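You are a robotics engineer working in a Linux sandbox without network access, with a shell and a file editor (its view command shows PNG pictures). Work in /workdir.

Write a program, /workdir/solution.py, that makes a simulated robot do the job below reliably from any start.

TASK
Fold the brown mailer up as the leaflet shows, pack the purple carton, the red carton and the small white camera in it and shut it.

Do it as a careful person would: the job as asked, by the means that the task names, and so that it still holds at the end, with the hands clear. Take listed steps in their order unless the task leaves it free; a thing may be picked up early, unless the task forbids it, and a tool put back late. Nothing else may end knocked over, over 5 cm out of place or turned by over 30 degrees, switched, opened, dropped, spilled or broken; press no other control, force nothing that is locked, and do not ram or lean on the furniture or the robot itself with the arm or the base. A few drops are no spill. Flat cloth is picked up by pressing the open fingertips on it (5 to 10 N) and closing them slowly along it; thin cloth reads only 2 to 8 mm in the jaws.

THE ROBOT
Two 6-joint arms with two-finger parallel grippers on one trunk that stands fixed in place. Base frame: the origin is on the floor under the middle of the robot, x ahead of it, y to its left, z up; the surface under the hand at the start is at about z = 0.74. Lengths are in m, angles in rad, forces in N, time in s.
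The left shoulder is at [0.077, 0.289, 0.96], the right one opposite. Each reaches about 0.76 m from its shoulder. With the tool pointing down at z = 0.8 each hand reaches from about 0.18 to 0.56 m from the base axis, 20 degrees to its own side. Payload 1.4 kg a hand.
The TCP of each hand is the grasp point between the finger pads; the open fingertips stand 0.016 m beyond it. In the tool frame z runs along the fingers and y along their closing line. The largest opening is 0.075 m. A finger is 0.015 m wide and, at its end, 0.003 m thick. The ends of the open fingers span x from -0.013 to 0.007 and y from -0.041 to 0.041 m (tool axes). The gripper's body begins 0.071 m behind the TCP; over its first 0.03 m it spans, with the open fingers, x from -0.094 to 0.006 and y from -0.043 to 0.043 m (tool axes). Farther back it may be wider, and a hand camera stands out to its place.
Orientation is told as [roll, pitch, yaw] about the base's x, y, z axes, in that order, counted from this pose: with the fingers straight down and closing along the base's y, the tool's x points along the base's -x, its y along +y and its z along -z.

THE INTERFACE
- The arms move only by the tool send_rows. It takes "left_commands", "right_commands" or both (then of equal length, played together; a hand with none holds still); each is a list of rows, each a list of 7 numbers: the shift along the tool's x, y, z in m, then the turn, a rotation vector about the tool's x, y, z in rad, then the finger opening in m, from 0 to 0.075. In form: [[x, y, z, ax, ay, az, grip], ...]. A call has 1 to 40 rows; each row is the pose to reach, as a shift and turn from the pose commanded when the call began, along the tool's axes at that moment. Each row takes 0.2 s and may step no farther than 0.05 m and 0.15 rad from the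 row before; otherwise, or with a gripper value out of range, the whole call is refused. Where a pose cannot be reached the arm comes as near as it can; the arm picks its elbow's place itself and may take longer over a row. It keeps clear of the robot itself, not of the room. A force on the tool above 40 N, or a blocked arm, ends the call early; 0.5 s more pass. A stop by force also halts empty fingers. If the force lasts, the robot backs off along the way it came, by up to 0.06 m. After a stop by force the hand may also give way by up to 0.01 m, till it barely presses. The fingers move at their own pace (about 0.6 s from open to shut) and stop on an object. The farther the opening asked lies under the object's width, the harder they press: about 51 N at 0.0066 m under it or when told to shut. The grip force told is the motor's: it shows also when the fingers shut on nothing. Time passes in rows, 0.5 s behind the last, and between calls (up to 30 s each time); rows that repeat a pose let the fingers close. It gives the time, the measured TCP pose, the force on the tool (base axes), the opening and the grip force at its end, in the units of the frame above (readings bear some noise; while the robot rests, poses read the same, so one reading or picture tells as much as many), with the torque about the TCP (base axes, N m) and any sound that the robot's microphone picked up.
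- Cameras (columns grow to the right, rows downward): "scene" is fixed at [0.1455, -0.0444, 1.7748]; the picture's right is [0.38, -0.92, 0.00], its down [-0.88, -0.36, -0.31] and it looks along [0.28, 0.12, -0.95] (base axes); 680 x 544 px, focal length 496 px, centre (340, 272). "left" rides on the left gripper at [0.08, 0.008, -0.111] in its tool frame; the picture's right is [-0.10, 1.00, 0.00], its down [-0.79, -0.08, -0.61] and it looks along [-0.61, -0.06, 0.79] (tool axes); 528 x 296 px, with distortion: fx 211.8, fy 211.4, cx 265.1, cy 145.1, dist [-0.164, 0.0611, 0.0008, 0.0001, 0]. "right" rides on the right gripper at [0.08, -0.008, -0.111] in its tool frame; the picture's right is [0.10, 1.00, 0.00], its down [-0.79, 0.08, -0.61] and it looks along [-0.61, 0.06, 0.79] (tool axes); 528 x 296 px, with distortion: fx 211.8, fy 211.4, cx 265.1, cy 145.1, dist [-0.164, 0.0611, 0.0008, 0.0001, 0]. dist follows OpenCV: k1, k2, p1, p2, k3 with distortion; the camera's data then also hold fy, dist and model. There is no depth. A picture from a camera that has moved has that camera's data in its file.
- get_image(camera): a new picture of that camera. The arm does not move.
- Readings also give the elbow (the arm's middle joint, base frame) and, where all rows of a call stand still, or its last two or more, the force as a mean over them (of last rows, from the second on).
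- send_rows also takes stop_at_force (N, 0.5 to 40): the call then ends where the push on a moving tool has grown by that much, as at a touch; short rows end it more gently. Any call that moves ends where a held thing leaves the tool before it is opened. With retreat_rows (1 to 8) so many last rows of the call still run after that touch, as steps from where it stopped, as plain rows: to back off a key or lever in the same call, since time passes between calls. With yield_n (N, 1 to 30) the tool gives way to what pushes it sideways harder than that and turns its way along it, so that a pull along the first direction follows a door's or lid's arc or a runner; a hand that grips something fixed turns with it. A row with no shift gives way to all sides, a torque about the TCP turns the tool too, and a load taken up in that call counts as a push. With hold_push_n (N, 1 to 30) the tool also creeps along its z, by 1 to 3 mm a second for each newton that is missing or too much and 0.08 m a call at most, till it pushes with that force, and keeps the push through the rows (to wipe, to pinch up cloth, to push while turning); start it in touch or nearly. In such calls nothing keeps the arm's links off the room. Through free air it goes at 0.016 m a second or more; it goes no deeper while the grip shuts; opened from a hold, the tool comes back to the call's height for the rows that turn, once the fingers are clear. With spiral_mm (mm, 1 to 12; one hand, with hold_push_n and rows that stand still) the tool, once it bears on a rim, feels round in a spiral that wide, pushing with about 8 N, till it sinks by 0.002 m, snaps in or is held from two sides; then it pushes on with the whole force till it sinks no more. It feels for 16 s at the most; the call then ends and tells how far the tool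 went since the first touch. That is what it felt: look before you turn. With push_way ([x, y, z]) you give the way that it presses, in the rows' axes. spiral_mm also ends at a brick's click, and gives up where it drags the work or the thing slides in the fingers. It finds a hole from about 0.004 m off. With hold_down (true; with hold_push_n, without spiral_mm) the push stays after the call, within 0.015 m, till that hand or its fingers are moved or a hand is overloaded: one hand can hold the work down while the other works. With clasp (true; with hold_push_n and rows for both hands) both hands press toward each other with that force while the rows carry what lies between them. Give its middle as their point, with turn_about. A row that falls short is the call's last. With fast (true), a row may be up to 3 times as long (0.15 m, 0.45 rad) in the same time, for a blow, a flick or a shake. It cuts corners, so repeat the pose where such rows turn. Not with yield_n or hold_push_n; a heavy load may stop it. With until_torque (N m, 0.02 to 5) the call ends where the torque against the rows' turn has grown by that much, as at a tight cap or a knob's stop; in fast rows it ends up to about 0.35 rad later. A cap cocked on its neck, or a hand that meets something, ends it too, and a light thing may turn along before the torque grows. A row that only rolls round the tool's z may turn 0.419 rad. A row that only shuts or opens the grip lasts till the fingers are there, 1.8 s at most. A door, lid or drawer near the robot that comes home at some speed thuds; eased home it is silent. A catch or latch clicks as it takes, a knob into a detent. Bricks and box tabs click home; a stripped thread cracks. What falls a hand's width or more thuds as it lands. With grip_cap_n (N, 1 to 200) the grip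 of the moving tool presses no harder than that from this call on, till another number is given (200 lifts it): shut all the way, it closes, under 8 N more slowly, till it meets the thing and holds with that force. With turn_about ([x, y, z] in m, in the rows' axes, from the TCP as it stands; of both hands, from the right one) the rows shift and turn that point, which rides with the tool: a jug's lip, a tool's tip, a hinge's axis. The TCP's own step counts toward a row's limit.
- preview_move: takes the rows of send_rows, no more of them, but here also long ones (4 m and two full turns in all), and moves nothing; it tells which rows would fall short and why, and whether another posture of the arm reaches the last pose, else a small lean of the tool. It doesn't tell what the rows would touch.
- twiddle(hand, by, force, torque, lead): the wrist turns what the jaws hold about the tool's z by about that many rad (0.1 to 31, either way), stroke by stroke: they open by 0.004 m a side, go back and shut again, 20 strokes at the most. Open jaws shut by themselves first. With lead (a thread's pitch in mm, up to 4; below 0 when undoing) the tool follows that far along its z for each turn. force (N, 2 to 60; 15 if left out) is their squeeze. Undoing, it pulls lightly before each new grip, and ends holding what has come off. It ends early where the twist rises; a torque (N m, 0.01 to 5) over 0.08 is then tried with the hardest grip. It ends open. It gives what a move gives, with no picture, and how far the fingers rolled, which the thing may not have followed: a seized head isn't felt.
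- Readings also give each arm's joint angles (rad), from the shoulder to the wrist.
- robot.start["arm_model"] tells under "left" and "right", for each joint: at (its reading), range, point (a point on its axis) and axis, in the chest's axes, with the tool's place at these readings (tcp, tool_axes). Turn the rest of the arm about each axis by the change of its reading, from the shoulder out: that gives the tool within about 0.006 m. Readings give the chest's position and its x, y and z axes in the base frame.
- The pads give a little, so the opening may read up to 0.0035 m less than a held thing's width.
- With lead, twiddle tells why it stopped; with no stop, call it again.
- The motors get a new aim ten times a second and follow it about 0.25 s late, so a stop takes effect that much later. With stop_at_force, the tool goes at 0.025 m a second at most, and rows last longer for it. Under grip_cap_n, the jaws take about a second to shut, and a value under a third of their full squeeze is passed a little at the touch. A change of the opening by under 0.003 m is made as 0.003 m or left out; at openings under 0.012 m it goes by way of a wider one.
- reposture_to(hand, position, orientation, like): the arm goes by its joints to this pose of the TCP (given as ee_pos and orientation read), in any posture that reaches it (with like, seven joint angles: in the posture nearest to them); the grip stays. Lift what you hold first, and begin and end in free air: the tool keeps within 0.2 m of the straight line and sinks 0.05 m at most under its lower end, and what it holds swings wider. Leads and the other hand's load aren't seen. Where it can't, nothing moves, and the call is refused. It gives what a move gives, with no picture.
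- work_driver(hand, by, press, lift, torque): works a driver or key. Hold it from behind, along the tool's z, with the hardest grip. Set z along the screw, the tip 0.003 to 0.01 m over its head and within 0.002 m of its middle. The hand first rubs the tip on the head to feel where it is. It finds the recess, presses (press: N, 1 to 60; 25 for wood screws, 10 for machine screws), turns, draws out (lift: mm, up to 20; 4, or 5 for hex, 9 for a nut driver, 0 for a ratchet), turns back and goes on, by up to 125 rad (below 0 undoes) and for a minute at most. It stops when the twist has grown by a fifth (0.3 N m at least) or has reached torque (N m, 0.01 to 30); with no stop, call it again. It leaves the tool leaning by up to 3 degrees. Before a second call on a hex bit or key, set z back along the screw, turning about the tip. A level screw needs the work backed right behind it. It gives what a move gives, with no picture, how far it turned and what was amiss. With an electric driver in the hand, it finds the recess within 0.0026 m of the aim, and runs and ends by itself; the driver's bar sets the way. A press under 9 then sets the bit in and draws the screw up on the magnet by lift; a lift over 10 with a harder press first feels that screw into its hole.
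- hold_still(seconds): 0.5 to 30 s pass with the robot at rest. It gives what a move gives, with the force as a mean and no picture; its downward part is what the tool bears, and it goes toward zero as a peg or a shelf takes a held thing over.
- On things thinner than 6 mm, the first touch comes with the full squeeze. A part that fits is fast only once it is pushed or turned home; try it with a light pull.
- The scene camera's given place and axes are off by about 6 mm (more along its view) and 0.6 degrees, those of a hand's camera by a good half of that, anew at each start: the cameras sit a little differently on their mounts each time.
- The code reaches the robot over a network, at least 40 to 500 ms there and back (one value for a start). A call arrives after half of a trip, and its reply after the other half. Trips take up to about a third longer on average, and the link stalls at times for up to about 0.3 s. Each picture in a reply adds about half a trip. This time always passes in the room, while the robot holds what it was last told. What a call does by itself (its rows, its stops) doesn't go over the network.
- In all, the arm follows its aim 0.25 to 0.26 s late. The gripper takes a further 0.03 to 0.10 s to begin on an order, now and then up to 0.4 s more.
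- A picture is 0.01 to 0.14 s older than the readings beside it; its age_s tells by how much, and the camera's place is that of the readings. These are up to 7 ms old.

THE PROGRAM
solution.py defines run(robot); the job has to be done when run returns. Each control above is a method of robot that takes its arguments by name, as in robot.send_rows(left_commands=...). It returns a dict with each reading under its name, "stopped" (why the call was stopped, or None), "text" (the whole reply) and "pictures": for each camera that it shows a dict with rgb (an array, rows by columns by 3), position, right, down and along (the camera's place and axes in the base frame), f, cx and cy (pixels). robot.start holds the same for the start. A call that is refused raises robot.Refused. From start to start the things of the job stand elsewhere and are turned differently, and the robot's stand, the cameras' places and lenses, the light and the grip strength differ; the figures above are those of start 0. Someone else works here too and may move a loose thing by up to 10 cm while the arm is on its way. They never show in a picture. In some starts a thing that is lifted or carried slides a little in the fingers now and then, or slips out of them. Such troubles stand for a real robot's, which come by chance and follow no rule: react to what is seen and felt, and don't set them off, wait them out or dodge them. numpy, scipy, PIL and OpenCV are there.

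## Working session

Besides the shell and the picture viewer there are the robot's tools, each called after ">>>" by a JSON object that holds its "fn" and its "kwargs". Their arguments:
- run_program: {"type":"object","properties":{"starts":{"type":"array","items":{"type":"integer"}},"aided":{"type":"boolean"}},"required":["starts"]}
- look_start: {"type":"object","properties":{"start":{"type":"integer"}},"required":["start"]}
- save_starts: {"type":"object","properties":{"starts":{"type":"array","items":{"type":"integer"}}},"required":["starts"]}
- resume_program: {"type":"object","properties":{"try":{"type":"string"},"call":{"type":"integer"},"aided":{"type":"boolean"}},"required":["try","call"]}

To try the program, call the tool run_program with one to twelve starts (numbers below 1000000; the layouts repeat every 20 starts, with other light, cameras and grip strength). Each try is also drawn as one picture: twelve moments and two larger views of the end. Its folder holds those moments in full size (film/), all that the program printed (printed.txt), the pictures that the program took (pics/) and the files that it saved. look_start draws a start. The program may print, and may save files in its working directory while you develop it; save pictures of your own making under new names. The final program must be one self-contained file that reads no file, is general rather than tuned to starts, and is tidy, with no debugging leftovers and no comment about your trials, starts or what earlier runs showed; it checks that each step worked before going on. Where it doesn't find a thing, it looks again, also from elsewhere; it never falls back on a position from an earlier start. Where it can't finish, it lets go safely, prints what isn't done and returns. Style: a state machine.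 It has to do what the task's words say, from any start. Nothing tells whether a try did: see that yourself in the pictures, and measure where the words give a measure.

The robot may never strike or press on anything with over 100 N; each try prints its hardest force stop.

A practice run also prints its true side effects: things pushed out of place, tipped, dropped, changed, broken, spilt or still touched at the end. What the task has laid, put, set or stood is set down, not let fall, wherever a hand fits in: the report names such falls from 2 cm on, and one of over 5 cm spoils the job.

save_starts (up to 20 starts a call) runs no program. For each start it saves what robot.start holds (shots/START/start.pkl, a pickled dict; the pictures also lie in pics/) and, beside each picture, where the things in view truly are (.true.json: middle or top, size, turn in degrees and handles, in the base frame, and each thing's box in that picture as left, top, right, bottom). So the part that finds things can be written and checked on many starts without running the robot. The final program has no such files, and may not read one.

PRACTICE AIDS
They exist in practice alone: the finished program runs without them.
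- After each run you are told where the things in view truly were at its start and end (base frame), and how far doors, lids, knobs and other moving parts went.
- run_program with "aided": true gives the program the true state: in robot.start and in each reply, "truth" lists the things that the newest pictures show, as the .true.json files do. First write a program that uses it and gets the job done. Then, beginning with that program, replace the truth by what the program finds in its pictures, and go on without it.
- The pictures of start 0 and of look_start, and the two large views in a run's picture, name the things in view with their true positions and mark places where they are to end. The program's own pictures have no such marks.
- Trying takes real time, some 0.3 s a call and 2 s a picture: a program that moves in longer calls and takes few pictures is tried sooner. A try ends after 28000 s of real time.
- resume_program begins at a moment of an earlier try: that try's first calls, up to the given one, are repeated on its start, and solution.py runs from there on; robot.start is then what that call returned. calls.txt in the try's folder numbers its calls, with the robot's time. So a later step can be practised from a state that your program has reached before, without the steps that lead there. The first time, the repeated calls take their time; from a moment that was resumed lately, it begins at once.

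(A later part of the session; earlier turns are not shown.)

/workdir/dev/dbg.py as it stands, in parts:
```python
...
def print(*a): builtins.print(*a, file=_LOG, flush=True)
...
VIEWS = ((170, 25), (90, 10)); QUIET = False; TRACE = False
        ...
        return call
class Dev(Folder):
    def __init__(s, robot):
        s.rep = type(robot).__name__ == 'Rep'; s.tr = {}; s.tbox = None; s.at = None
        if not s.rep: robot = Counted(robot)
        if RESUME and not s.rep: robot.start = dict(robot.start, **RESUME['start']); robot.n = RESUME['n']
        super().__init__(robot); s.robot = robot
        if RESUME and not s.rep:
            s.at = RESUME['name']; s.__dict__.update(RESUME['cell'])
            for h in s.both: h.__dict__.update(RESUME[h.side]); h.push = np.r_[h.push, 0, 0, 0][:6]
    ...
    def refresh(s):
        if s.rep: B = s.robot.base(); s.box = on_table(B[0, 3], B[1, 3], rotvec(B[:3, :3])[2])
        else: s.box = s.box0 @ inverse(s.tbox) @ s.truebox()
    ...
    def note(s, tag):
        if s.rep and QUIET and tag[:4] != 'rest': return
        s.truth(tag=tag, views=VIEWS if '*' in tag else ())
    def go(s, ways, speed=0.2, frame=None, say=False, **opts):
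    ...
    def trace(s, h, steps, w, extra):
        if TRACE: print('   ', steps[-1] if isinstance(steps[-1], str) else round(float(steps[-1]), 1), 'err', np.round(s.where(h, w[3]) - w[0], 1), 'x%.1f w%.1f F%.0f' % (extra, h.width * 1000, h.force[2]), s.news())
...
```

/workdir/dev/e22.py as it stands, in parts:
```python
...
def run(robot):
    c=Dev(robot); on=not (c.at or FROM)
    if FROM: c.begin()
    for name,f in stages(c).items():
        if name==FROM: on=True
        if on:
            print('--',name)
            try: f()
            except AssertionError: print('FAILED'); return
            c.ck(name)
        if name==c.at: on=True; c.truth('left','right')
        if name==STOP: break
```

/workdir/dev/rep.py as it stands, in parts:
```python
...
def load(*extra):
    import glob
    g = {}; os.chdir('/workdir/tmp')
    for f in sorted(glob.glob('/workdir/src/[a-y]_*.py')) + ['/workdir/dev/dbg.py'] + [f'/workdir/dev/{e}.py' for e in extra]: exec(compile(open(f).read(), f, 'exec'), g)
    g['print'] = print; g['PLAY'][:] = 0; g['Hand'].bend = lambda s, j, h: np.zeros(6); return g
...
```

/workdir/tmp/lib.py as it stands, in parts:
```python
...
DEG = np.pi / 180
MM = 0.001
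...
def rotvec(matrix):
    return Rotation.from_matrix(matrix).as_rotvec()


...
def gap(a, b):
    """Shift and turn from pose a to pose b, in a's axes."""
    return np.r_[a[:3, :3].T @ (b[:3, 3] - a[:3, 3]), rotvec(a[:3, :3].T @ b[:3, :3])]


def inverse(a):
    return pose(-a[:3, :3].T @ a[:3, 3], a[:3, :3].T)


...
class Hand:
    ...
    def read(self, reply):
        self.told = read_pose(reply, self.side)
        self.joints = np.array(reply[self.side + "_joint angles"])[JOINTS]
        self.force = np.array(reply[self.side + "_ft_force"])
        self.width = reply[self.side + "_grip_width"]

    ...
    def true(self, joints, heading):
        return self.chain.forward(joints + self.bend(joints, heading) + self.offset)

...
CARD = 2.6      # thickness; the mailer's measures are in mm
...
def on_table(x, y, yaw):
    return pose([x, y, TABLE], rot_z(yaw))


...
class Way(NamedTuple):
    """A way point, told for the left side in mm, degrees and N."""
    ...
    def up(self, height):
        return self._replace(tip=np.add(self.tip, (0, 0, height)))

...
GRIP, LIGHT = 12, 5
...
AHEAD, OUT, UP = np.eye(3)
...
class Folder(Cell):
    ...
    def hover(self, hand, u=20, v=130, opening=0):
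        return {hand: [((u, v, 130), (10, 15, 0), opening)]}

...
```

```bash
cd /workdir; cat dev/rep.py; cat dev/mont.py dev/layouts.py
```

```text
"""Own physics replica with a mock of the robot's interface (no pictures)."""
import sys, os, pickle, mujoco, numpy as np, cv2
from scipy.spatial import ConvexHull
G = {}
for f in ('a_base', 'c_model'): exec(open(f'/workdir/src/{f}.py').read(), G)
globals().update({k: v for k, v in G.items() if not k.startswith('__')})
ST = pickle.load(open('/workdir/shots/0/start.pkl', 'rb'))
KP = np.array([80, 80, 80, 10, 10, 10.]); FR = np.array([0.005, 0.014, 0.010, 0.008, 0.008, 0.009])
def S(a): return ' '.join('%.5f' % x for x in np.ravel(a))
def quat(R): return Rotation.from_matrix(R).as_quat()[[3, 0, 1, 2]]
def boxpts(x, y, z): return np.array([[a, b, c] for a in x for b in y for c in z], float)
def cyl(c, ax, r, h):
    ax = unit(ax); a = unit(np.cross(ax, [.3, .5, .8])); b = np.cross(ax, a)
    return np.array([np.array(c) + s * h * ax + r * (np.cos(t) * a + np.sin(t) * b) for s in (1, -1) for t in np.arange(10) * np.pi / 5])
def fsec(z, x0): t = 3 + (16 - z) * 22 / 84; return [(6.5 if z < 10 else 5.5, 0, z), (6.5 if z < 10 else 5.5, t, z), (x0, 0, z), (x0, min(t, 3 + (16 - z) * .12), z)]
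FING = [np.array(fsec(16, -5) + fsec(0, -12)), np.array(fsec(0, -12) + fsec(-8, -27) + fsec(-38, -55) + fsec(-58, -94) + fsec(-68, -94))]
BODY = {'rail': boxpts((-94, 6), (-43, 43), (-85, -70)), 'cyl': cyl((-44, 0, -141), (0, 0, 1), 31, 56), 'cam': boxpts((72, 102), (-20, 20), (-136, -106)), 'brk': boxpts((-14, 80), (-12, 12), (-140, -125))}
from scipy.optimize import nnls
def hulldist(A, B):
    c = A.mean(0); M = np.zeros((5, len(A) + len(B))); M[:3, :len(A)] = (A - c).T; M[:3, len(A):] = (c - B).T; M[3, :len(A)] = 10; M[4, len(A):] = 10
    return nnls(M, np.array([0, 0, 0, 10., 10]), maxiter=500)[1]
class Refused(Exception): pass
class Rep:
    Refused = Refused
    def __init__(s, box=(.35, .03, 0), angles={}, k=1.4, mu=.45, muc=.4, items=None, earbase=True, yt=-.358, xt=.353):
        s.my = {}; s.meshes = {}; s.col = {}; s.ch = {h: Chain(ST['arm_model'][h], np.array([0, 0, .96])) for h in SIDES}
        def geom(name, pts, col, extra=''):
            s.meshes[name] = np.array(pts); s.col[name] = col; return f'<geom name="{name}" type="mesh" mesh="{name}" {extra}/>'
        def panel(n):
            par, pt, ax, o = PANELS[n]; o = o.copy(); c = o.mean(0)
            if n == 'front': o = o[[0, 1, 2, -1]]
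            if par: o[:2] += np.cross(ax, [0, 0, 1])[:2] * -.0004
            L = np.linalg.norm(o[1] - o[0]); kk = k * L; s.my[n] = k * L
            j = '<freejoint name="box"/>' if not par else f'<joint name="{n}" pos="{S(pt)}" axis="{S(ax)}" stiffness="{kk}" frictionloss="{kk * .1}" damping="{kk * .02}" armature="1e-4" range="-2.0 {2.44 if n in ("front", "back") else 3.1}" solreffriction=".004 1" solimpfriction=".999 .9999 .001"/>'
            g = geom(n, [[*p, z] for p in o for z in (0, CARD * MM)], (110, 160, 205), f'density="190" friction="{muc}" contype="2" conaffinity="7"')
            return f'<body name="{n}">{j}{g}' + ''.join(panel(m) for m in PANELS if PANELS[m][0] == n) + '</body>'
        def arm(h):
            ch = s.ch[h]; x = ''; T = ch.tool; P = ch.points; A = ch.axes; rob = 'contype="4" conaffinity="7" mass="0" friction=".65" priority="2"'; c = h[0].upper()
            for i, m in enumerate((.5, 1.2, 1., .45, .4, .7)):
                com = (P[i] + P[i + 1]) / 2 if i < 5 else carry(T, [-.03, 0, -.1])
                x += f'<body name="{h}{i}" gravcomp="1"><inertial pos="{S(com)}" mass="{m}" diaginertia="{S([m * .002] * 3)}"/><joint name="{h}{i}" pos="{S(P[i])}" axis="{S(A[i])}" armature="{.03 if i < 3 else .004}" frictionloss="{KP[i] * FR[i]}" solreffriction=".004 1" solimpfriction=".999 .9999 .001"/>'
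                if i == 2: x += geom(c + 'fore', cyl((P[2] + P[3]) / 2 + [0, 0, .03], P[3] - P[2], .035, .13), (230, 230, 230), rob)
                if i == 3: x += geom(c + 'j4', cyl(P[3], A[3], .032, .035), (90, 90, 90), rob) + geom(c + 'j5', cyl(P[4] + unit(P[4] - P[5]) * [1, 1, 0] * .03, A[4], .03, .03), (90, 90, 90), rob)
            for n, p in BODY.items(): x += geom(c + n, carry(T, p * MM), (70, 70, 70), rob)
            for sg in (1, -1):
                x += f'<body name="{h}f{sg}" gravcomp="1"><inertial pos="{S(T[:3, 3])}" mass=".05" diaginertia="1e-5 1e-5 1e-5"/><joint name="{h}f{sg}" type="slide" axis="{S(T[:3, 1] * sg)}" range="0 .0375" armature=".3" damping="60"/>'
                x += ''.join(geom(f'{c}{"tip" if i == 0 else "fin"}{"+" if sg * SIDES[h] > 0 else "-"}', carry(T, p * [1, sg, 1] * MM), (60, 60, 60) if i else (40, 40, 120), rob) for i, p in enumerate(FING)) + '</body>'
            return x + '</body>' * 6
        st = 'contype="1" conaffinity="6"'
        w = f'<geom name="table" type="plane" size="2 2 .1" pos="0 0 .74" friction="{mu}" priority="1" {st}/>' + geom('shelf', boxpts((-.075, .17), (-.44, .44), (.8, .855)), (120, 120, 120), st)
        w += geom('shirts', boxpts((xt - .115, xt + .115), (yt - .095, yt + .095), (.74, .782)), (60, 60, 200), st) + geom('bottles', boxpts((xt + .127, xt + .215), (yt - .043, yt + .103), (.74, .824)), (90, 160, 90), st)
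        w += geom('tray', boxpts((xt - .123, xt + .123), (yt + .677, yt + .94), (.74, .775)), (40, 80, 120), st) + geom('teal', boxpts((xt - .06, xt + .08), (yt + .72, yt + .9), (.74, .84)), (130, 130, 20), st)
        w += geom('leaflet', np.array([[xt + a, yt + b, c] for a, c in ((.28, .74), (.43, .995), (.43, .74)) for b in (.51, .94)]), (220, 220, 220), st)
        for n, (p, sz) in (items or {}).items():
            w += f'<body name="{n}" pos="{S([p[0], p[1], TABLE + sz[2] / 2])}" euler="0 0 {p[2]}"><freejoint/>' + geom(n, boxpts(*[(-a / 2, a / 2) for a in sz]), (160, 60, 160), 'contype="2" conaffinity="7" mass=".04" friction=".5"') + '</body>'
        w += panel('base') + arm('left') + arm('right')
        act = ''.join(f'<position joint="{h}{i}" kp="{KP[i]}" kv="{KP[i] * .07}"/>' for h in SIDES for i in range(6)) + ''.join(f'<position joint="{h}f1" kp="15000" forcerange="-100 100"/>' for h in SIDES)
        eq = ''.join(f'<joint joint1="{h}f1" joint2="{h}f-1" solref=".004 1" solimp=".99 .999 .001"/>' for h in SIDES)
        ex = ''.join(f'<exclude body1="{h}{a}" body2="{h}{b}"/>' for h in SIDES for a, b in [(2, 5), (3, 5), ('f1', 'f-1'), (3, 'f1'), (3, 'f-1')])
        ex += ''.join(f'<exclude body1="base" body2="{h} {e} ear"/>' for h in SIDES for e in ('front', 'back') if not earbase)
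        ex += ''.join(f'<exclude body1="{h} outer" body2="{h} inner"/>' for h in SIDES)
        ms = ''.join(f'<mesh name="{n}" vertex="{S(p)}"/>' for n, p in s.meshes.items())
        s.m = m = mujoco.MjModel.from_xml_string(f'<mujoco><compiler angle="radian"/><option timestep=".002" integrator="implicitfast" cone="elliptic" impratio="10"/><default><geom solref=".005 1" solimp=".98 .995 .0005"/></default><asset>{ms}</asset><worldbody>{w}</worldbody><actuator>{act}</actuator><equality>{eq}</equality><contact>{ex}</contact></mujoco>')
        s.d = d = mujoco.MjData(m); s.names = [n for n in PANELS if n != 'base']; s.qa = np.array([m.joint(n).qposadr[0] for n in s.names])
        s.ja = {h: np.array([m.joint(f'{h}{i}').qposadr[0] for i in range(6)]) for h in SIDES}
        d.joint('box').qpos = [box[0], box[1], TABLE, *quat(rot_z(box[2] * DEG))]
        a = np.array([angles.get(n, angles.get(n.split(' ', 1)[-1], 0)) for n in s.names]) * DEG; d.qpos[s.qa] = a; m.qpos_spring[s.qa] = a * .9; s.My = np.array([s.my[n] for n in s.names]); s.top = np.where(a > 0, a * .9 / .565 + 19 * DEG, 0); s.jid = [m.joint(n).id for n in s.names]
        s.q = {h: s.ch[h].at.copy() for h in SIDES}; s.cmd = {h: s.ch[h].tool.copy() for h in SIDES}; s.g = {h: .075 for h in SIDES}; s.gn = dict(s.g); s.err = {h: np.eye(4) for h in SIDES}
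        for h in SIDES:
            for sg in (1, -1): d.joint(f'{h}f{sg}').qpos = .0375
        s.y0 = 19 * DEG; s.u = np.zeros(12); s.cons = {}; s.gaps = {}; s.peak = np.zeros((2, len(s.names))); s.latched = set(); s.frames = []; s.hull = {n: ConvexHull(p) for n, p in s.meshes.items()}
        for h in SIDES:
            s.cmd[h] = pose([.27, SIDES[h] * .26, 1.0], DOWN); s.q[h] = s.ch[h].solve(s.cmd[h], s.ch[h].at); d.qpos[s.ja[h]] = s.q[h] - s.ch[h].at
        s.u = np.r_[[d.qpos[s.ja[h]] for h in SIDES]].ravel(); s.run(.1); s.start = dict(s.reply(), arm_model=ST['arm_model']); s.clear()
    def near(s):
        m = s.m
        if not hasattr(s, 'pairs'):
            L, R, T = [[n for n in s.meshes if f(n)] for f in (lambda n: n[0] == 'L', lambda n: n[0] == 'R', lambda n: n in ('shelf', 'shirts', 'bottles', 'tray', 'teal', 'leaflet'))]
            s.pairs = [(a, b, .025 if any(x[1:] in ('j4', 'j5', 'fore') for x in (a, b)) else .010) for a in L for b in R] + [(a, b, .012) for a in L + R for b in T]
            s.pid = np.array([(m.geom(a).id, m.geom(b).id) for a, b, _ in s.pairs]); s.d2 = mujoco.MjData(m); s.arm = [n for n in L + R if n[1:4] != 'tip']
        s.d2.qpos[:] = s.d.qpos
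        for h in SIDES: s.d2.qpos[s.ja[h]] = s.q[h] - s.ch[h].at
        mujoco.mj_kinematics(m, s.d2); a, b = s.pid.T
        for d in (s.d, s.d2):
            P = {}
            for i in np.nonzero(np.linalg.norm(d.geom_xpos[a] - d.geom_xpos[b], axis=1) < m.geom_rbound[a] + m.geom_rbound[b] + .025)[0]:
                x, y, lim = s.pairs[i]
                if d is s.d2 and y[0] != 'R' and y != 'shelf': continue
                for n in (x, y):
                    if n not in P: P[n] = s.pts(n, d); P[n] = (P[n], P[n].min(0), P[n].max(0))
                if max((P[x][1] - P[y][2]).max(), (P[y][1] - P[x][2]).max()) > lim: continue
                g = hulldist(P[x][0], P[y][0]); key = x + '~' + y
                if g < lim: s.gaps[key] = min(s.gaps.get(key, 99), g * 1000)
        for n in s.arm:
            g = s.pts(n)[:, 2].min() - TABLE
            if g < (.004 if 'fin' in n else .012): s.gaps[n + '~table'] = min(s.gaps.get(n + '~table', 99), g * 1000)
    def pts(s, n, d=None):
        b = (d or s.d).body(s.m.geom(n).bodyid[0]); return s.meshes[n] @ b.xmat.reshape(3, 3).T + b.xpos
    def clear(s): s.cons = {}; s.gaps = {}; s.peak[:] = s.d.qpos[s.qa]
    def run(s, dur, q0=None):
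        m, d = s.m, s.d; n = int(round(dur / .02)); q1 = np.r_[[s.q[h] - s.ch[h].at for h in SIDES]].ravel(); f = np.zeros(6)
        for i in range(n):
            s.u += .13 * ((q1 if q0 is None else q0 + (q1 - q0) * (i + 1) / n) - s.u); d.ctrl[:12] = s.u
            for j, h in enumerate(SIDES): s.gn[h] += np.clip(s.g[h] - s.gn[h], -.0025, .0025); d.ctrl[12 + j] = s.gn[h] / 2
            mujoco.mj_step(m, d, 10); a = d.qpos[s.qa]; p = m.qpos_spring[s.qa]
            p = np.clip(p, np.where(a > s.y0, np.maximum(.565 * (a - s.y0), 0), a - 41 * DEG), a + 41 * DEG)
            s.top = np.maximum(s.top, a); m.jnt_stiffness[s.jid] = .9 * s.My / np.maximum(15 * DEG, s.top - np.maximum(.565 * (s.top - s.y0), 0))
            for h in SIDES:
                ix = [s.names.index(f'{h} {x}') for x in ('outer', 'top', 'inner')]
                if abs(a[ix[0]] / DEG - 90) < 8 and abs(a[ix].sum() / DEG - 270) < 6: s.latched.add(h)
                if h in s.latched: p[ix] = np.pi / 2; m.jnt_stiffness[[m.joint(s.names[k]).id for k in ix]] = 4
            m.qpos_spring[s.qa] = p; s.peak = np.array([np.minimum(s.peak[0], a), np.maximum(s.peak[1], a)])
            if i % 10 == 9: s.near()
            if i % 2 == 0:
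                for k in range(d.ncon):
                    g1, g2 = d.contact.geom[k]
                    if g1 == 0 and m.geom_contype[g2] == 2: continue
                    mujoco.mj_contactForce(m, d, k, f)
                    if f[0] > .15: key = '/'.join(sorted((m.geom(g1).name, m.geom(g2).name))); s.cons[key] = max(s.cons.get(key, 0), f[0])
    def reply(s):
        r = dict(stopped=None, t=s.d.time, text='')
        for h in SIDES:
            ch = s.ch[h]; q = s.d.qpos[s.ja[h]] + ch.at; T, J = ch.jacobian(q); F = -np.linalg.solve(J.T, KP * (s.q[h] - q))
            r.update({h + '_ee_pos': T[:3, 3], h + '_orientation': Rotation.from_matrix(T[:3, :3] @ DOWN).as_euler('xyz'), h + '_joint angles': np.insert(q, 2, 0), h + '_ft_force': F[:3], h + '_grip_width': 2 * s.d.joint(h + 'f1').qpos[0]})
        return r
    def send_rows(s, left_commands=None, right_commands=None, **kw):
        rows = {h: r for h, r in (('left', left_commands), ('right', right_commands)) if r}; c0 = dict(s.cmd)
        if 'grip_cap_n' in kw:
            for h in rows: s.m.actuator_forcerange[12 + list(SIDES).index(h)] = np.array([-2, 2]) * min(50, kw['grip_cap_n'])
        for i in range(len(next(iter(rows.values())))):
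            q0 = np.r_[[s.q[h] - s.ch[h].at for h in SIDES]].ravel()
            for h, r in rows.items(): s.cmd[h] = c0[h] @ nudge(np.array(r[i][:6])); s.q[h] = s.ch[h].solve(s.cmd[h], s.q[h]); s.g[h] = r[i][6]
            s.run(.2, q0)
        s.run(.6); return s.reply()
    def reposture_to(s, hand, position, orientation):
        s.cmd[hand] = pose(position, Rotation.from_euler('xyz', orientation).as_matrix() @ DOWN); s.q[hand] = s.ch[hand].solve(s.cmd[hand], s.q[hand]); s.run(.4); return s.reply()
    def hold_still(s, seconds): s.run(seconds); return s.reply()
    def base(s): b = s.d.body('base'); return pose(b.xpos, b.xmat.reshape(3, 3))
    def angles(s): return dict(zip(s.names, s.d.qpos[s.qa] / DEG))
    def report(s):
        sh = lambda n: n.replace('left ', 'l').replace('right ', 'r').replace('front ear', 'FE').replace('back ear', 'BE')
        B = s.base(); rv = rotvec(B[:3, :3]) / DEG; a = s.d.qpos[s.qa] / DEG; lo, hi = s.peak / DEG
        t = ' '.join(f'{sh(n)}={x:.0f}' + (f'[{l:.0f}..{u:.0f}]' if max(u - x, x - l) > 4 and (u - x > 4 and x - l > 4 or True) else '') for n, x, l, u in zip(s.names, a, lo, hi) if u - l > 2)
        t = f'    box {B[0, 3] * 1000:.0f} {B[1, 3] * 1000:.0f} z{(B[2, 3] - TABLE) * 1000:.0f} yaw {rv[2]:.0f} | {t} | ' + ' '.join(f'{sh(k)}:{v:.0f}' for k, v in s.cons.items() if not (k[1:4] == 'tip' and k.endswith('/base') and v < 30)) + ''.join(f' !{k}={v:.0f}' for k, v in s.gaps.items()) + (f' LATCHED {s.latched}' if s.latched else '')
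        s.clear(); return t
    def draw(s, az, el, size=330, span=.42, at=(0, 0, .08)):
        az, el = az * DEG, el * DEG; f = -np.array([np.cos(el) * np.cos(az), np.cos(el) * np.sin(az), np.sin(el)]); r = unit(np.cross(f, [0, 0, 1.])); dn = np.cross(f, r)
        c = s.base()[:3, 3] * [1, 1, 0] + [0, 0, TABLE] + at; im = np.full((size, size, 3), 245, np.uint8); zb = np.full((size, size), 1e9); X, Y = np.meshgrid(np.arange(size), np.arange(size))
        for n, p in s.meshes.items():
            if n in ('shelf', 'leaflet', 'teal') and el < 60 * DEG: continue
            b = s.d.body(s.m.geom(n).bodyid[0]); R = b.xmat.reshape(3, 3); V = (p @ R.T + b.xpos - c) @ np.array([r, dn, f]).T * size / span + [size / 2, size / 2, 0]
            for tri, eq in zip(s.hull[n].simplices, s.hull[n].equations):
                N = np.array([r, dn, f]) @ R @ eq[:3]
                if N[2] > -1e-3: continue
                mk = np.zeros((size, size), np.uint8); cv2.fillConvexPoly(mk, np.round(V[tri, :2]).astype(np.int32), 1); ys, xs = np.nonzero(mk)
                z = np.clip(V[tri[0], 2] - (N[0] * (xs - V[tri[0], 0]) + N[1] * (ys - V[tri[0], 1])) / N[2], V[tri, 2].min(), V[tri, 2].max()); ok = z < zb[ys, xs]
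                zb[ys[ok], xs[ok]] = z[ok]; im[ys[ok], xs[ok]] = np.clip(np.array(s.col[n]) * (.8 + .45 * N @ [-.45, -.6, -.5]) + 15, 0, 255)
        e = cv2.Laplacian(np.minimum(zb, 600).astype(np.float32), cv2.CV_32F); im[e > 2.5] = 0
        return im
    def snap(s, *views, tag='', **kw):
        for v in views or ((200, 35),): im = s.draw(*v, **kw); cv2.putText(im, tag, (3, 12), 0, .45, (200, 0, 0)); s.frames.append(im)
    def save(s, cols=4):
        if s.frames:
            fr = s.frames + [s.frames[0] * 0] * (-len(s.frames) % cols); cv2.imwrite('/workdir/tmp/a.png', np.vstack([np.hstack(fr[i:i + cols]) for i in range(0, len(fr), cols)]))
def load(*extra):
    import glob
    g = {}; os.chdir('/workdir/tmp')
    for f in sorted(glob.glob('/workdir/src/[a-y]_*.py')) + ['/workdir/dev/dbg.py'] + [f'/workdir/dev/{e}.py' for e in extra]: exec(compile(open(f).read(), f, 'exec'), g)
    g['print'] = print; g['PLAY'][:] = 0; g['Hand'].bend = lambda s, j, h: np.zeros(6); return g
def one(a):
    import io, contextlib, traceback
    i, spec = a; out = io.StringIO()
    with contextlib.redirect_stdout(out):
        g = load(sys.argv[1]); su = dict(g.get('SETUP', {})); b = list(su.get('box', (.355, .03, 0)))
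        for kv in spec.split(','):
            if '=' not in kv: b[1] = float(kv)
            elif kv[:2] == 'x=': b[0] = float(kv[2:])
            elif kv[:4] == 'yaw=': b[2] = float(kv[4:])
            elif kv[0].isupper(): g[kv.split('=')[0]] = eval(kv.split('=')[1])
            else: su[kv.split('=')[0]] = eval(kv.split('=')[1].replace(';', ','))
        su.update(box=b); su.setdefault('yt', b[1] - .39); r = Rep(**su); print('==', spec)
        try: g['run'](r)
        except (g['Trouble'], AssertionError) as e: print('TROUBLE', e, [f.lineno for f in traceback.extract_tb(e.__traceback__) if 'src/f' in f.filename or 'dev/r' in f.filename][1:])
        finally:
            if i == 0: r.save(g.get('COLS', 4))
if __name__ == '__main__':
    with multiprocessing.Pool(2) as p:
        for o in p.imap(one, list(enumerate(sys.argv[2:] or ['0.04']))): print(o, end='')
import sys,cv2,glob,numpy as np,os
# usage: mont.py run scale cols [crop x0,y0,x1,y1 | -] names...
run=sys.argv[1]
d=sorted(glob.glob('/workdir/runs/*'))[-1] if run=='last' else glob.glob('/workdir/runs/%s*'%run)[0]
sc=float(sys.argv[2]); cols=int(sys.argv[3]); crop=None if sys.argv[4]=='-' else list(map(int,sys.argv[4].split(',')))
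fs=[]
for n in sys.argv[5:]:
    if ':' in n:
        cam,sl=n.split(':',1); al=sorted(glob.glob(d+'/pics/*_%s.png'%cam)) if cam!='film' else sorted(glob.glob(d+'/film/*.png'))
        if ',' in sl or ':' not in sl: fs+=[al[int(i)] for i in sl.split(',') if i]
        else: fs+=al[slice(*[int(x) if x else None for x in sl.split(':')])]
    else: fs+=sorted(glob.glob(d+'/pics/%s*.png'%n))
ims=[]
for f in fs:
    im=cv2.imread(f)
    if crop and im.shape[0]>400: im=im[crop[1]:crop[3],crop[0]:crop[2]]
    im=(255*(im/255.)**0.8).astype(np.uint8)
    ims.append((f,im))
W=int(ims[0][1].shape[1]*sc); out=[]
for f,im in ims:
    im=cv2.resize(im,(W,int(im.shape[0]*W/im.shape[1])),interpolation=cv2.INTER_CUBIC if W>im.shape[1] else cv2.INTER_AREA)
    cv2.putText(im,os.path.basename(f)[:-4],(4,14),0,0.45,(0,255,255),1); out.append(im)
rows=[]
for i in range(0,len(out),cols):
    r=out[i:i+cols]; H=max(x.shape[0] for x in r)
    r=[np.pad(x,((0,H-x.shape[0]),(0,0),(0,0))) for x in r]+[np.zeros((H,W,3),np.uint8)]*(cols-len(r))
    rows.append(np.hstack(r))
cv2.imwrite('/workdir/tmp/a.png',np.vstack(rows))
import json,glob,numpy as np
L={}
for s in range(20):
    T={}
    for f in glob.glob(f'/workdir/shots/{s}/pics/*.true.json'):
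        for t in json.load(open(f))['things']: T[t['name']]=t
    L[s]=T
if __name__=='__main__':
    print([ (k,v) for k,v in L[7].items() if 'mailer ' not in k or 'goal' in k][:8])
    for s,T in L.items():
        m=T['brown mailer']; c=np.array(m['centre'][:2]); y=(m['yaw']+90+180)%360-180; a=np.radians(y); R=np.array([[np.cos(a),np.sin(a)],[-np.sin(a),np.cos(a)]])
        o=f'{s:2d} box {c[0]*1000:4.0f} {c[1]*1000:4.0f} {y:4.0f} |'
        for n in ('purple carton','red carton','small white camera'):
            t=T.get(n)
            o+= ' %s (%3.0f %4.0f y%4.0f) uv(%3.0f %4.0f)'%(n[0],*np.array(t['centre'][:2])*1000,t['yaw'],*(R@(t['centre'][:2]-c)*1000)) if t else ' '*32
        print(o)
```

```bash
cd /workdir; python3 dev/layouts.py | cut -c1-1500; python3 dev/mont.py 056 1.0 2 - scene:-1, left:-1, right:-1, ; ls runs/056*
```

```text
[('brown mailer', {'name': 'brown mailer', 'centre': [0.314, -0.009, 0.741], 'size': [0.206, 0.123, 0.003], 'yaw': -104.0, 'tilt': 0, 'foot_top_z': [0.74, 0.743], 'box': [112, 3, 263, 110]}), ('purple carton', {'name': 'purple carton', 'centre': [0.52, -0.245, 0.748], 'size': [0.048, 0.075, 0.016], 'yaw': -90.0, 'tilt': 0, 'foot_top_z': [0.74, 0.756], 'box': [100, 152, 136, 182]}), ('red carton', {'name': 'red carton', 'centre': [0.638, -0.212, 0.748], 'size': [0.048, 0.075, 0.016], 'yaw': -94.0, 'tilt': 0, 'foot_top_z': [0.74, 0.756]}), ('small white camera', {'name': 'small white camera', 'centre': [0.527, 0.215, 0.754], 'size': [0.052, 0.062, 0.028], 'yaw': -93.0, 'tilt': 0, 'foot_top_z': [0.74, 0.768], 'box': [313, 149, 324, 180]})]
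 0 box  294   17   -2 | p (467 -181 y-108) uv(180 -192) r (598 -184 y -71) uv(311 -190) s (474  261 y -71) uv(171  250)
 1 box  402  128    4 | p (520  -95 y -90) uv(102 -231) r (621  -86 y -74) uv(204 -229) s (539  371 y-100) uv(154  233)
 2 box  278   34   -6 | p (461 -183 y -97) uv(205 -197) r (568 -168 y-104) uv(310 -171) s (470  239 y -75) uv(170  224)
 3 box  386  123   -2 | p (508  -96 y -94) uv(130 -215) r (643  -93 y -97) uv(264 -207) s (534  343 y -89) uv(140  225)
 4 box  253   78   -4 | p (454 -128 y -73) uv(215 -191) r (616 -132 y -89) uv(377 -184) s (466  305 y -89) uv(197  241)
 5 box  325  -16    7 | p (483 -228 y-103) uv(131 -230) r (621 -241 y -83) uv(266 -259) s (533  232 y -87) uv(237  221)
 6 box  330  -51    2 | p (459 -269 y -81) uv(121 -222) r (619 -279 y -95) uv(281 -238) s (496  179 y -86) uv(174  224)
 7 box  314   -9  -14 | p (520 -245 y -90) uv(257 -179) r (638 -212 y -94) uv(363 -119) s (527  215 y -93) uv(152  269)
 8 box  334   50    0 | p (536 -157 y -86) uv(202 -207) r (661 -133 y-118) uv(327 -183) s (477  287 y -95) uv(143  237)
 9 box  437  -40    6 | p (578 -237 y -86) uv(120 -211) r (672 -231 y -88) uv(214 -215) s (602  203 y -58) uv(189  224)
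10 box  421   22   -1 | p (520 -195 y -90) uv(103 -215) r (671 -187 y -92) uv(254 -205) s (561  281 y -73) uv(135  261)
11 box  369    2   -2 | p (495 -225 y -86) uv(134 -222) r (634 -232 y-119) uv(273 -225) s (483  225 y -85) uv(106  227)
12 box  276   34  -11 | p (470 -195 y -90) uv(234 -188) r (577 -168 y-112) uv(334 -141) s (454  241 y -90) uv(135  237)
13 box  321    4   -3 | p (470 -195 y -90) uv(159 -191) r (610 -164 y -67) uv(297 -153) s (448  221 y -95) uv(115  223)
14 box  259   11    2 | p (479 -221 y-106) uv(212 -240) r (624 -238 y-109) uv(356 -262) s (429  212 y -75) uv(177  195)
15 box  322   50    7 | p (524 -128 y -77) uv(179 -201) r (654 -136 y -81) uv(307 -225) s (489  300 y -80) uv(196  228)
16 box  357   79   -1 | p (481 -140 y -76) uv(128 -217) r (599 -141 y -76) uv(246 -216) s (500  323 y -99) uv(139  246)
17 box  340   60   -9 | p (474 -170 y -87) uv(168 -206) r (587 -169 y -86) uv(280 -188) s (489  290 y-110) uv(111  250)
18 box  331   48  -13 | p (534 -193 y -85) uv(252 -189) r (655 -176 y -56) uv(366 -145) s (554  250 y-124) uv(172  247)
19 box  269   58   17 | p (475 -112 y -65) uv(147 -223) r (609 -111 y -96) uv(276 -261) s (472  323 y -99) uv(272  194)
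calls.txt
ck_lock1.pkl
ck_lock2.pkl
ck_side2.pkl
film
film.png
out.txt
pics
printed.txt
solution.py
```

View /workdir/tmp/a.png

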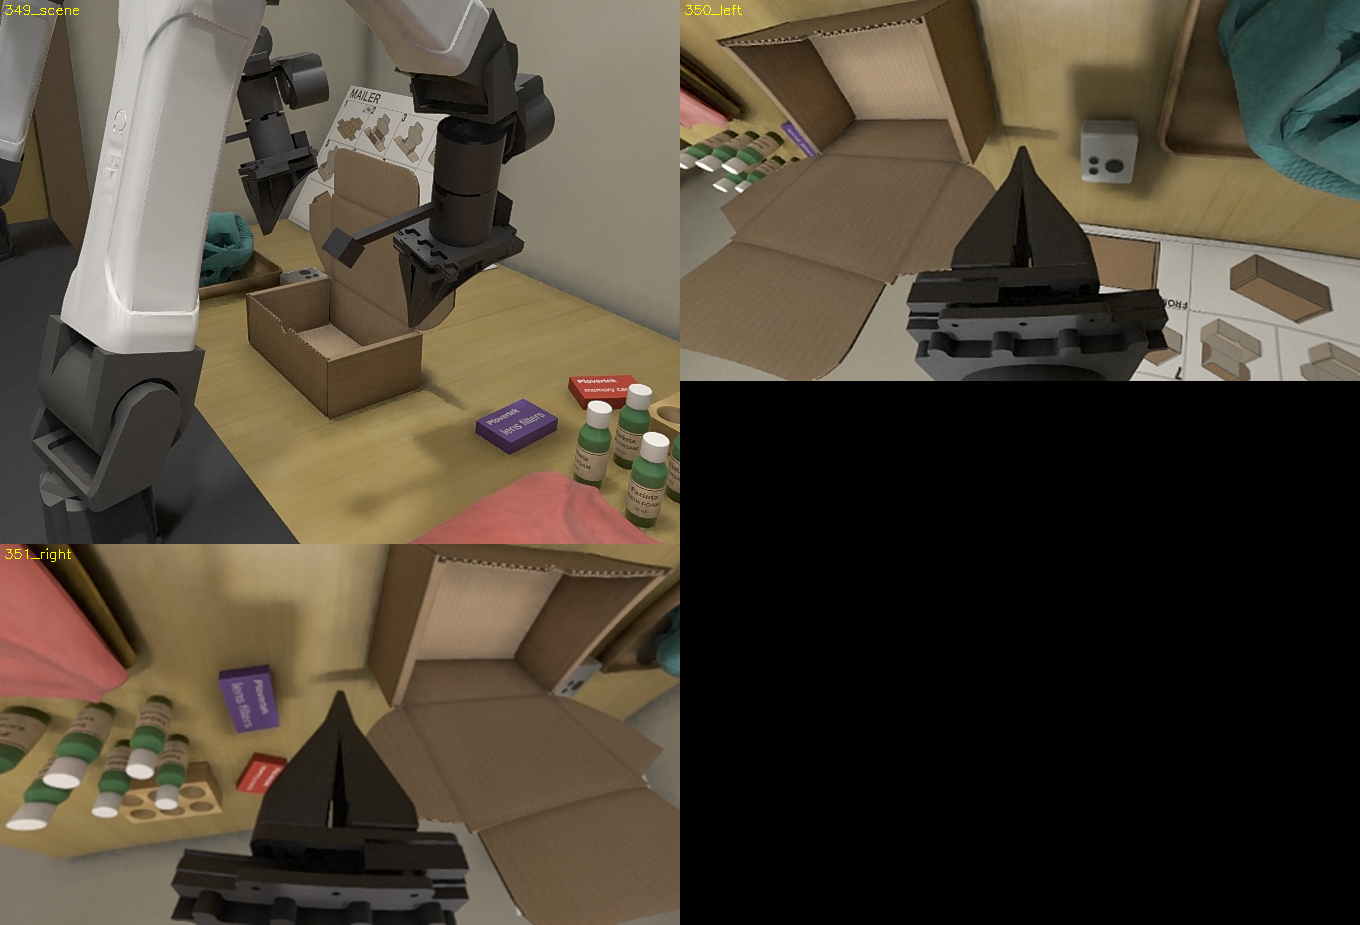

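```bash
cd /workdir; python3 -c "
import cv2; im=cv2.imread('runs/056_start11/film.png'); print(im.shape); h=im.shape[0]; cv2.imwrite('tmp/a.png', im[int(h*.55):])"; python3 - <<'E'
import json,glob
for f in sorted(glob.glob('/workdir/shots/11/pics/*.true.json'))[:1]:
    d=json.load(open(f)); print(d.keys())
    for t in d['things']:
        if 'mailer ' not in t['name']: print(t)
E
```

```text
(1000, 1280, 3)
dict_keys(['time_s', 'things'])
{'name': 'brown mailer', 'centre': [0.369, 0.002, 0.741], 'size': [0.206, 0.123, 0.003], 'yaw': -92.0, 'tilt': 0, 'foot_top_z': [0.74, 0.743], 'box': [106, 59, 244, 137]}
{'name': 'purple carton', 'centre': [0.495, -0.225, 0.748], 'size': [0.048, 0.075, 0.016], 'yaw': -86.0, 'tilt': 0, 'foot_top_z': [0.74, 0.756], 'box': [76, 152, 119, 185]}
{'name': 'red carton', 'centre': [0.634, -0.232, 0.748], 'size': [0.048, 0.075, 0.016], 'yaw': -119.0, 'tilt': 0, 'foot_top_z': [0.74, 0.756], 'box': [114, 195, 136, 221]}
{'name': 'small white camera', 'centre': [0.483, 0.225, 0.754], 'size': [0.052, 0.062, 0.028], 'yaw': -85.0, 'tilt': 0, 'foot_top_z': [0.74, 0.768], 'box': [295, 129, 323, 165]}
{'name': 'travel bottle', 'centre': [0.495, -0.32, 0.782], 'size': [0.029, 0.029, 0.084], 'yaw': -115.0, 'tilt': 0, 'foot_top_z': [0.74, 0.824], 'box': [16, 166, 68, 206]}
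```

View /workdir/tmp/a.png

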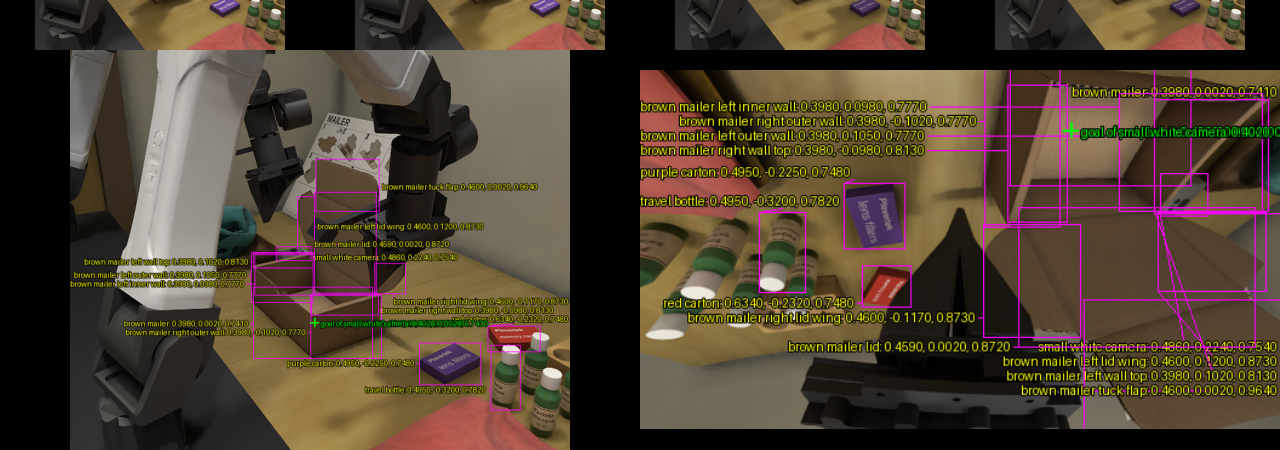

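```bash
cd /workdir
cat > src/g_pack.py <<'E'


# ---------------------------------------------------------------- packing

class Thing(NamedTuple):
    name: str
    side: str           # the hand that takes it
    size: Sequence      # length, width and height in mm
    floor: float        # the height it is set down at


THINGS = [Thing("purple carton", "right", (75, 48, 16), CARD), Thing("red carton", "right", (75, 48, 16), CARD + 16),
          Thing("small white camera", "left", (62, 52, 28), CARD)]
PITCH = 32      # the fingers' tilt while they hold a thing, which keeps the hand clear of the lid


class Packer(Folder):
    def pick(self, hand, thing, place):
        """Take a thing that lies at a pose across its width, and lift it. Returns whether it is held."""
        grasp = Way((0, 0, 6), (PITCH, 0, 0), 72)
        self.go({hand: [grasp.up(100), grasp.up(40)]}, frame=place)
        self.go({hand: [grasp]}, 0.06, place)
        self.trace(hand, ['at'], grasp, 0)
        held = grasp._replace(opening=30)
        self.go({hand: [held, held]}, 0.06, place, grip_cap_n=GRIP)
        self.trace(hand, ['shut'], grasp, 0)
        self.go({hand: [held.up(105)]}, 0.12, place)
        self.trace(hand, ['up'], grasp, 0)
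        return abs(hand.width / MM - thing.size[1]) < 6

    def put(self, hand, thing):
        """Carry the held thing into the mailer and set it down."""
        spot = Way((8, 33, 6 + thing.floor), (PITCH, 0, 0), 30)
        self.go({hand: [spot._replace(tip=(-10, 170, 111)), spot._replace(tip=(-4, 33, 108)), spot._replace(tip=(8, 33, 80)), spot.up(12)]}, 0.15)
        self.trace(hand, ['over'], spot, 0)
        self.go({hand: [spot, spot._replace(push=-4 * UP)]}, 0.04)
        self.trace(hand, ['down'], spot, 0)
        free = spot._replace(opening=thing.size[1] + 12)
        self.go({hand: [spot, free, free]}, 0.06)
        self.go({hand: [free.up(20), free._replace(tip=(2, 33, 100))]}, 0.12)
E
sed -i 's/class Dev(Folder)/class Dev(Packer)/' dev/dbg.py
cat > dev/e30.py <<'E'
BOXED={'front':90,'back':90,'front ear':90,'back ear':90,'outer':90,'top':90,'inner':90}
SETUP=dict(box=(.398,.002,0),angles=BOXED,items={'purple carton':((.495,-.225,.07),(.075,.048,.016)),'red carton':((.634,-.232,-.5),(.075,.048,.016)),'small white camera':((.483,.225,.09),(.062,.052,.028))},xt=.353); TRACE=True; VIEWS=((200,35),); STOP='pack'; FROM='pack'
early=stages
def item(c,n):
    if c.rep: b=c.robot.d.body(n); return on_table(*b.xpos[:2],rotvec(b.xmat.reshape(3,3))[2])
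    t=c.tr[n]; return c.box0@inverse(c.tbox)@on_table(*t['centre'][:2],((t['yaw']+180)%180-90)*DEG)
def stages(c):
    L,R=c.both
    def pack():
        if c.rep: c.go({**c.hover(L,0,170),**c.hover(R,0,170)})
        for t in THINGS:
            h=c.arms.hands[t.side]; c.refresh()
            assert c.pick(h,t,item(c,t.name)); c.note('picked*'); c.put(h,t); c.note('put*')
            print(t.name,gap(c.box,item(c,t.name))[[0,1,5]]*[1000,1000,57.3],c.tr.get(t.name))
            c.go({h:[((-10,170,120),(25,5,0),60)]})
    return dict(early(c),pack=pack)
E
cat > dev/e31.py <<'E'
exec(open('/workdir/dev/e22.py').read()); exec(open('/workdir/dev/e30.py').read())
E
sed -i 's/^    if FROM: c.begin()/    if c.at: globals()["FROM"]=None\n    if FROM: c.begin()/' dev/e22.py
timeout 500 python3 dev/rep.py e31 0.002 | cut -c1-220
```

```text
== 0.002
-- pack
    at err [ 97.2 226.5   0.1] x0.0 w72.0 F4     box 398 2 z-0 yaw -0 |  |  !Rfin+~bottles=4 LATCHED {'left', 'right'}
    shut err [ 97.2 226.6  -0.1] x0.0 w47.9 F4     box 398 2 z-0 yaw -0 |  | Rtip-/purple carton:3 Rtip+/purple carton:3 LATCHED {'left', 'right'}
    up err [ 95.3 227.  102.7] x0.0 w47.9 F-4     box 398 2 z-0 yaw -0 |  | Rtip-/purple carton:3 Rtip+/purple carton:3 LATCHED {'left', 'right'}
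picked*     box 398 2 z-0 yaw -0 |  |  LATCHED {'left', 'right'}
    over err [-2.   0.2 10.8] x0.0 w47.9 F4     box 398 2 z-0 yaw -0 |  | Rtip-/purple carton:3 Rtip+/purple carton:3 LATCHED {'left', 'right'}
    down err [-2.7  0.8 -0.3] x0.0 w47.9 F9     box 397 2 z-0 yaw 0 |  | Rtip-/purple carton:6 Rtip+/purple carton:6 base/purple carton:5 lBE/ltop:0 rBE/rtop:0 Rfin-/purple carton:1 LATCHED {'left', 'right'}
put*     box 397 2 z-0 yaw 0 |  | base/purple carton:4 Rtip-/purple carton:4 Rfin-/purple carton:2 Rtip+/purple carton:3 lBE/ltop:0 rBE/rtop:0 Rfin+/purple carton:1 LATCHED {'left', 'right'}
purple carton [  6.2438 -33.7713   0.5914] None
    at err [240.3 233.1  -0.4] x0.0 w72.0 F3     box 414 -2 z-0 yaw 15 | lid=-1 rwing=-2 | lBE/ltop:1 rBE/rtop:1 Rfin-/rwing:1 base/purple carton:0 Rcam/rwing:2 LATCHED {'left', 'right'}
    shut err [240.7 233.3  -0.2] x0.0 w47.9 F3     box 414 -2 z-0 yaw 15 |  | lBE/ltop:0 rBE/rtop:0 Rtip-/red carton:10 Rfin-/red carton:2 Rtip+/red carton:14 Rfin+/red carton:6 LATCHED {'left', 'right'}
    up err [238.9 233.7 100.3] x0.0 w47.9 F-5     box 414 -2 z-0 yaw 15 |  | Rtip-/red carton:5 Rfin-/red carton:2 Rtip+/red carton:6 Rfin+/red carton:3 lBE/ltop:0 rBE/rtop:0 lFE/ltop:0 rFE/rtop:0 LATCHED {'left', 'right
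picked*     box 414 -2 z-0 yaw 15 |  |  LATCHED {'left', 'right'}
    over err [-0.7  1.3 11.8] x0.0 w47.8 F4     box 412 -3 z-0 yaw 15 | front=89 | Rtip-/red carton:11 Rfin-/red carton:6 Rtip+/red carton:15 lFE/ltop:1 rFE/rtop:1 lBE/ltop:0 rBE/rtop:0 Rfin+/red carton:14 front/red cart
    down err [-2.   0.4 -1.1] x0.0 w47.9 F8     box 412 -3 z-0 yaw 15 |  | purple carton/red carton:5 base/purple carton:6 Rtip-/red carton:11 Rfin-/red carton:3 Rtip+/red carton:13 Rfin+/red carton:13 lFE/ltop:2 rFE/rto
put*     box 411 -3 z-0 yaw 15 |  | purple carton/red carton:5 base/purple carton:5 Rtip-/red carton:2 Rfin-/red carton:3 Rtip+/red carton:2 Rfin+/red carton:1 lFE/ltop:2 rFE/rtop:2 lBE/ltop:1 rBE/rtop:1 Rfin+/front:1 LA
red carton [  5.3182 -33.8414   0.6724] None
    at err [148.1 213.9   3.4] x0.0 w71.8 F5     box 411 -3 z-0 yaw 15 |  | purple carton/red carton:0 base/purple carton:1 lFE/ltop:1 rFE/rtop:1 lBE/ltop:0 rBE/rtop:0 Lfin+/tray:3 !Ltip+~tray=6 !Lfin+~tray=0 LATCHED {'l
    shut err [147.3 215.2   0.7] x0.0 w51.9 F4     box 411 -3 z-0 yaw 15 |  | purple carton/red carton:0 base/purple carton:0 lFE/ltop:0 rFE/rtop:0 lBE/ltop:0 rBE/rtop:0 Ltip+/small white camera:4 Lfin+/small white camer
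    up err [144.6 216.4 102.7] x0.0 w51.9 F-4     box 411 -3 z-0 yaw 15 |  | purple carton/red carton:0 base/purple carton:0 Ltip+/small white camera:2 Lfin+/small white camera:2 Ltip-/small white camera:2 Lfin-/small wh
picked*     box 411 -3 z-0 yaw 15 |  |  LATCHED {'left', 'right'}
    over err [-1.1  0.9 11. ] x0.0 w51.9 F3     box 410 -5 z-0 yaw 15 |  | base/purple carton:1 Ltip+/small white camera:3 Lfin+/small white camera:2 Ltip-/small white camera:3 Lfin-/small white camera:4 lFE/ltop:0 rFE/r
    down err [-1.2  2.   0.5] x0.0 w52.0 F9     box 410 -5 z-0 yaw 15 |  | base/purple carton:3 Ltip+/small white camera:3 Lfin+/small white camera:2 Ltip-/small white camera:4 Lfin-/small white camera:3 lFE/ltop:0 rFE/r
put*     box 410 -5 z-0 yaw 15 |  | purple carton/red carton:1 base/purple carton:2 base/small white camera:6 Ltip+/small white camera:3 Lfin+/small white camera:4 Ltip-/small white camera:4 Lfin-/small white camera:2 lF
small white camera [ 7.4645 34.8637  0.0225] None
```

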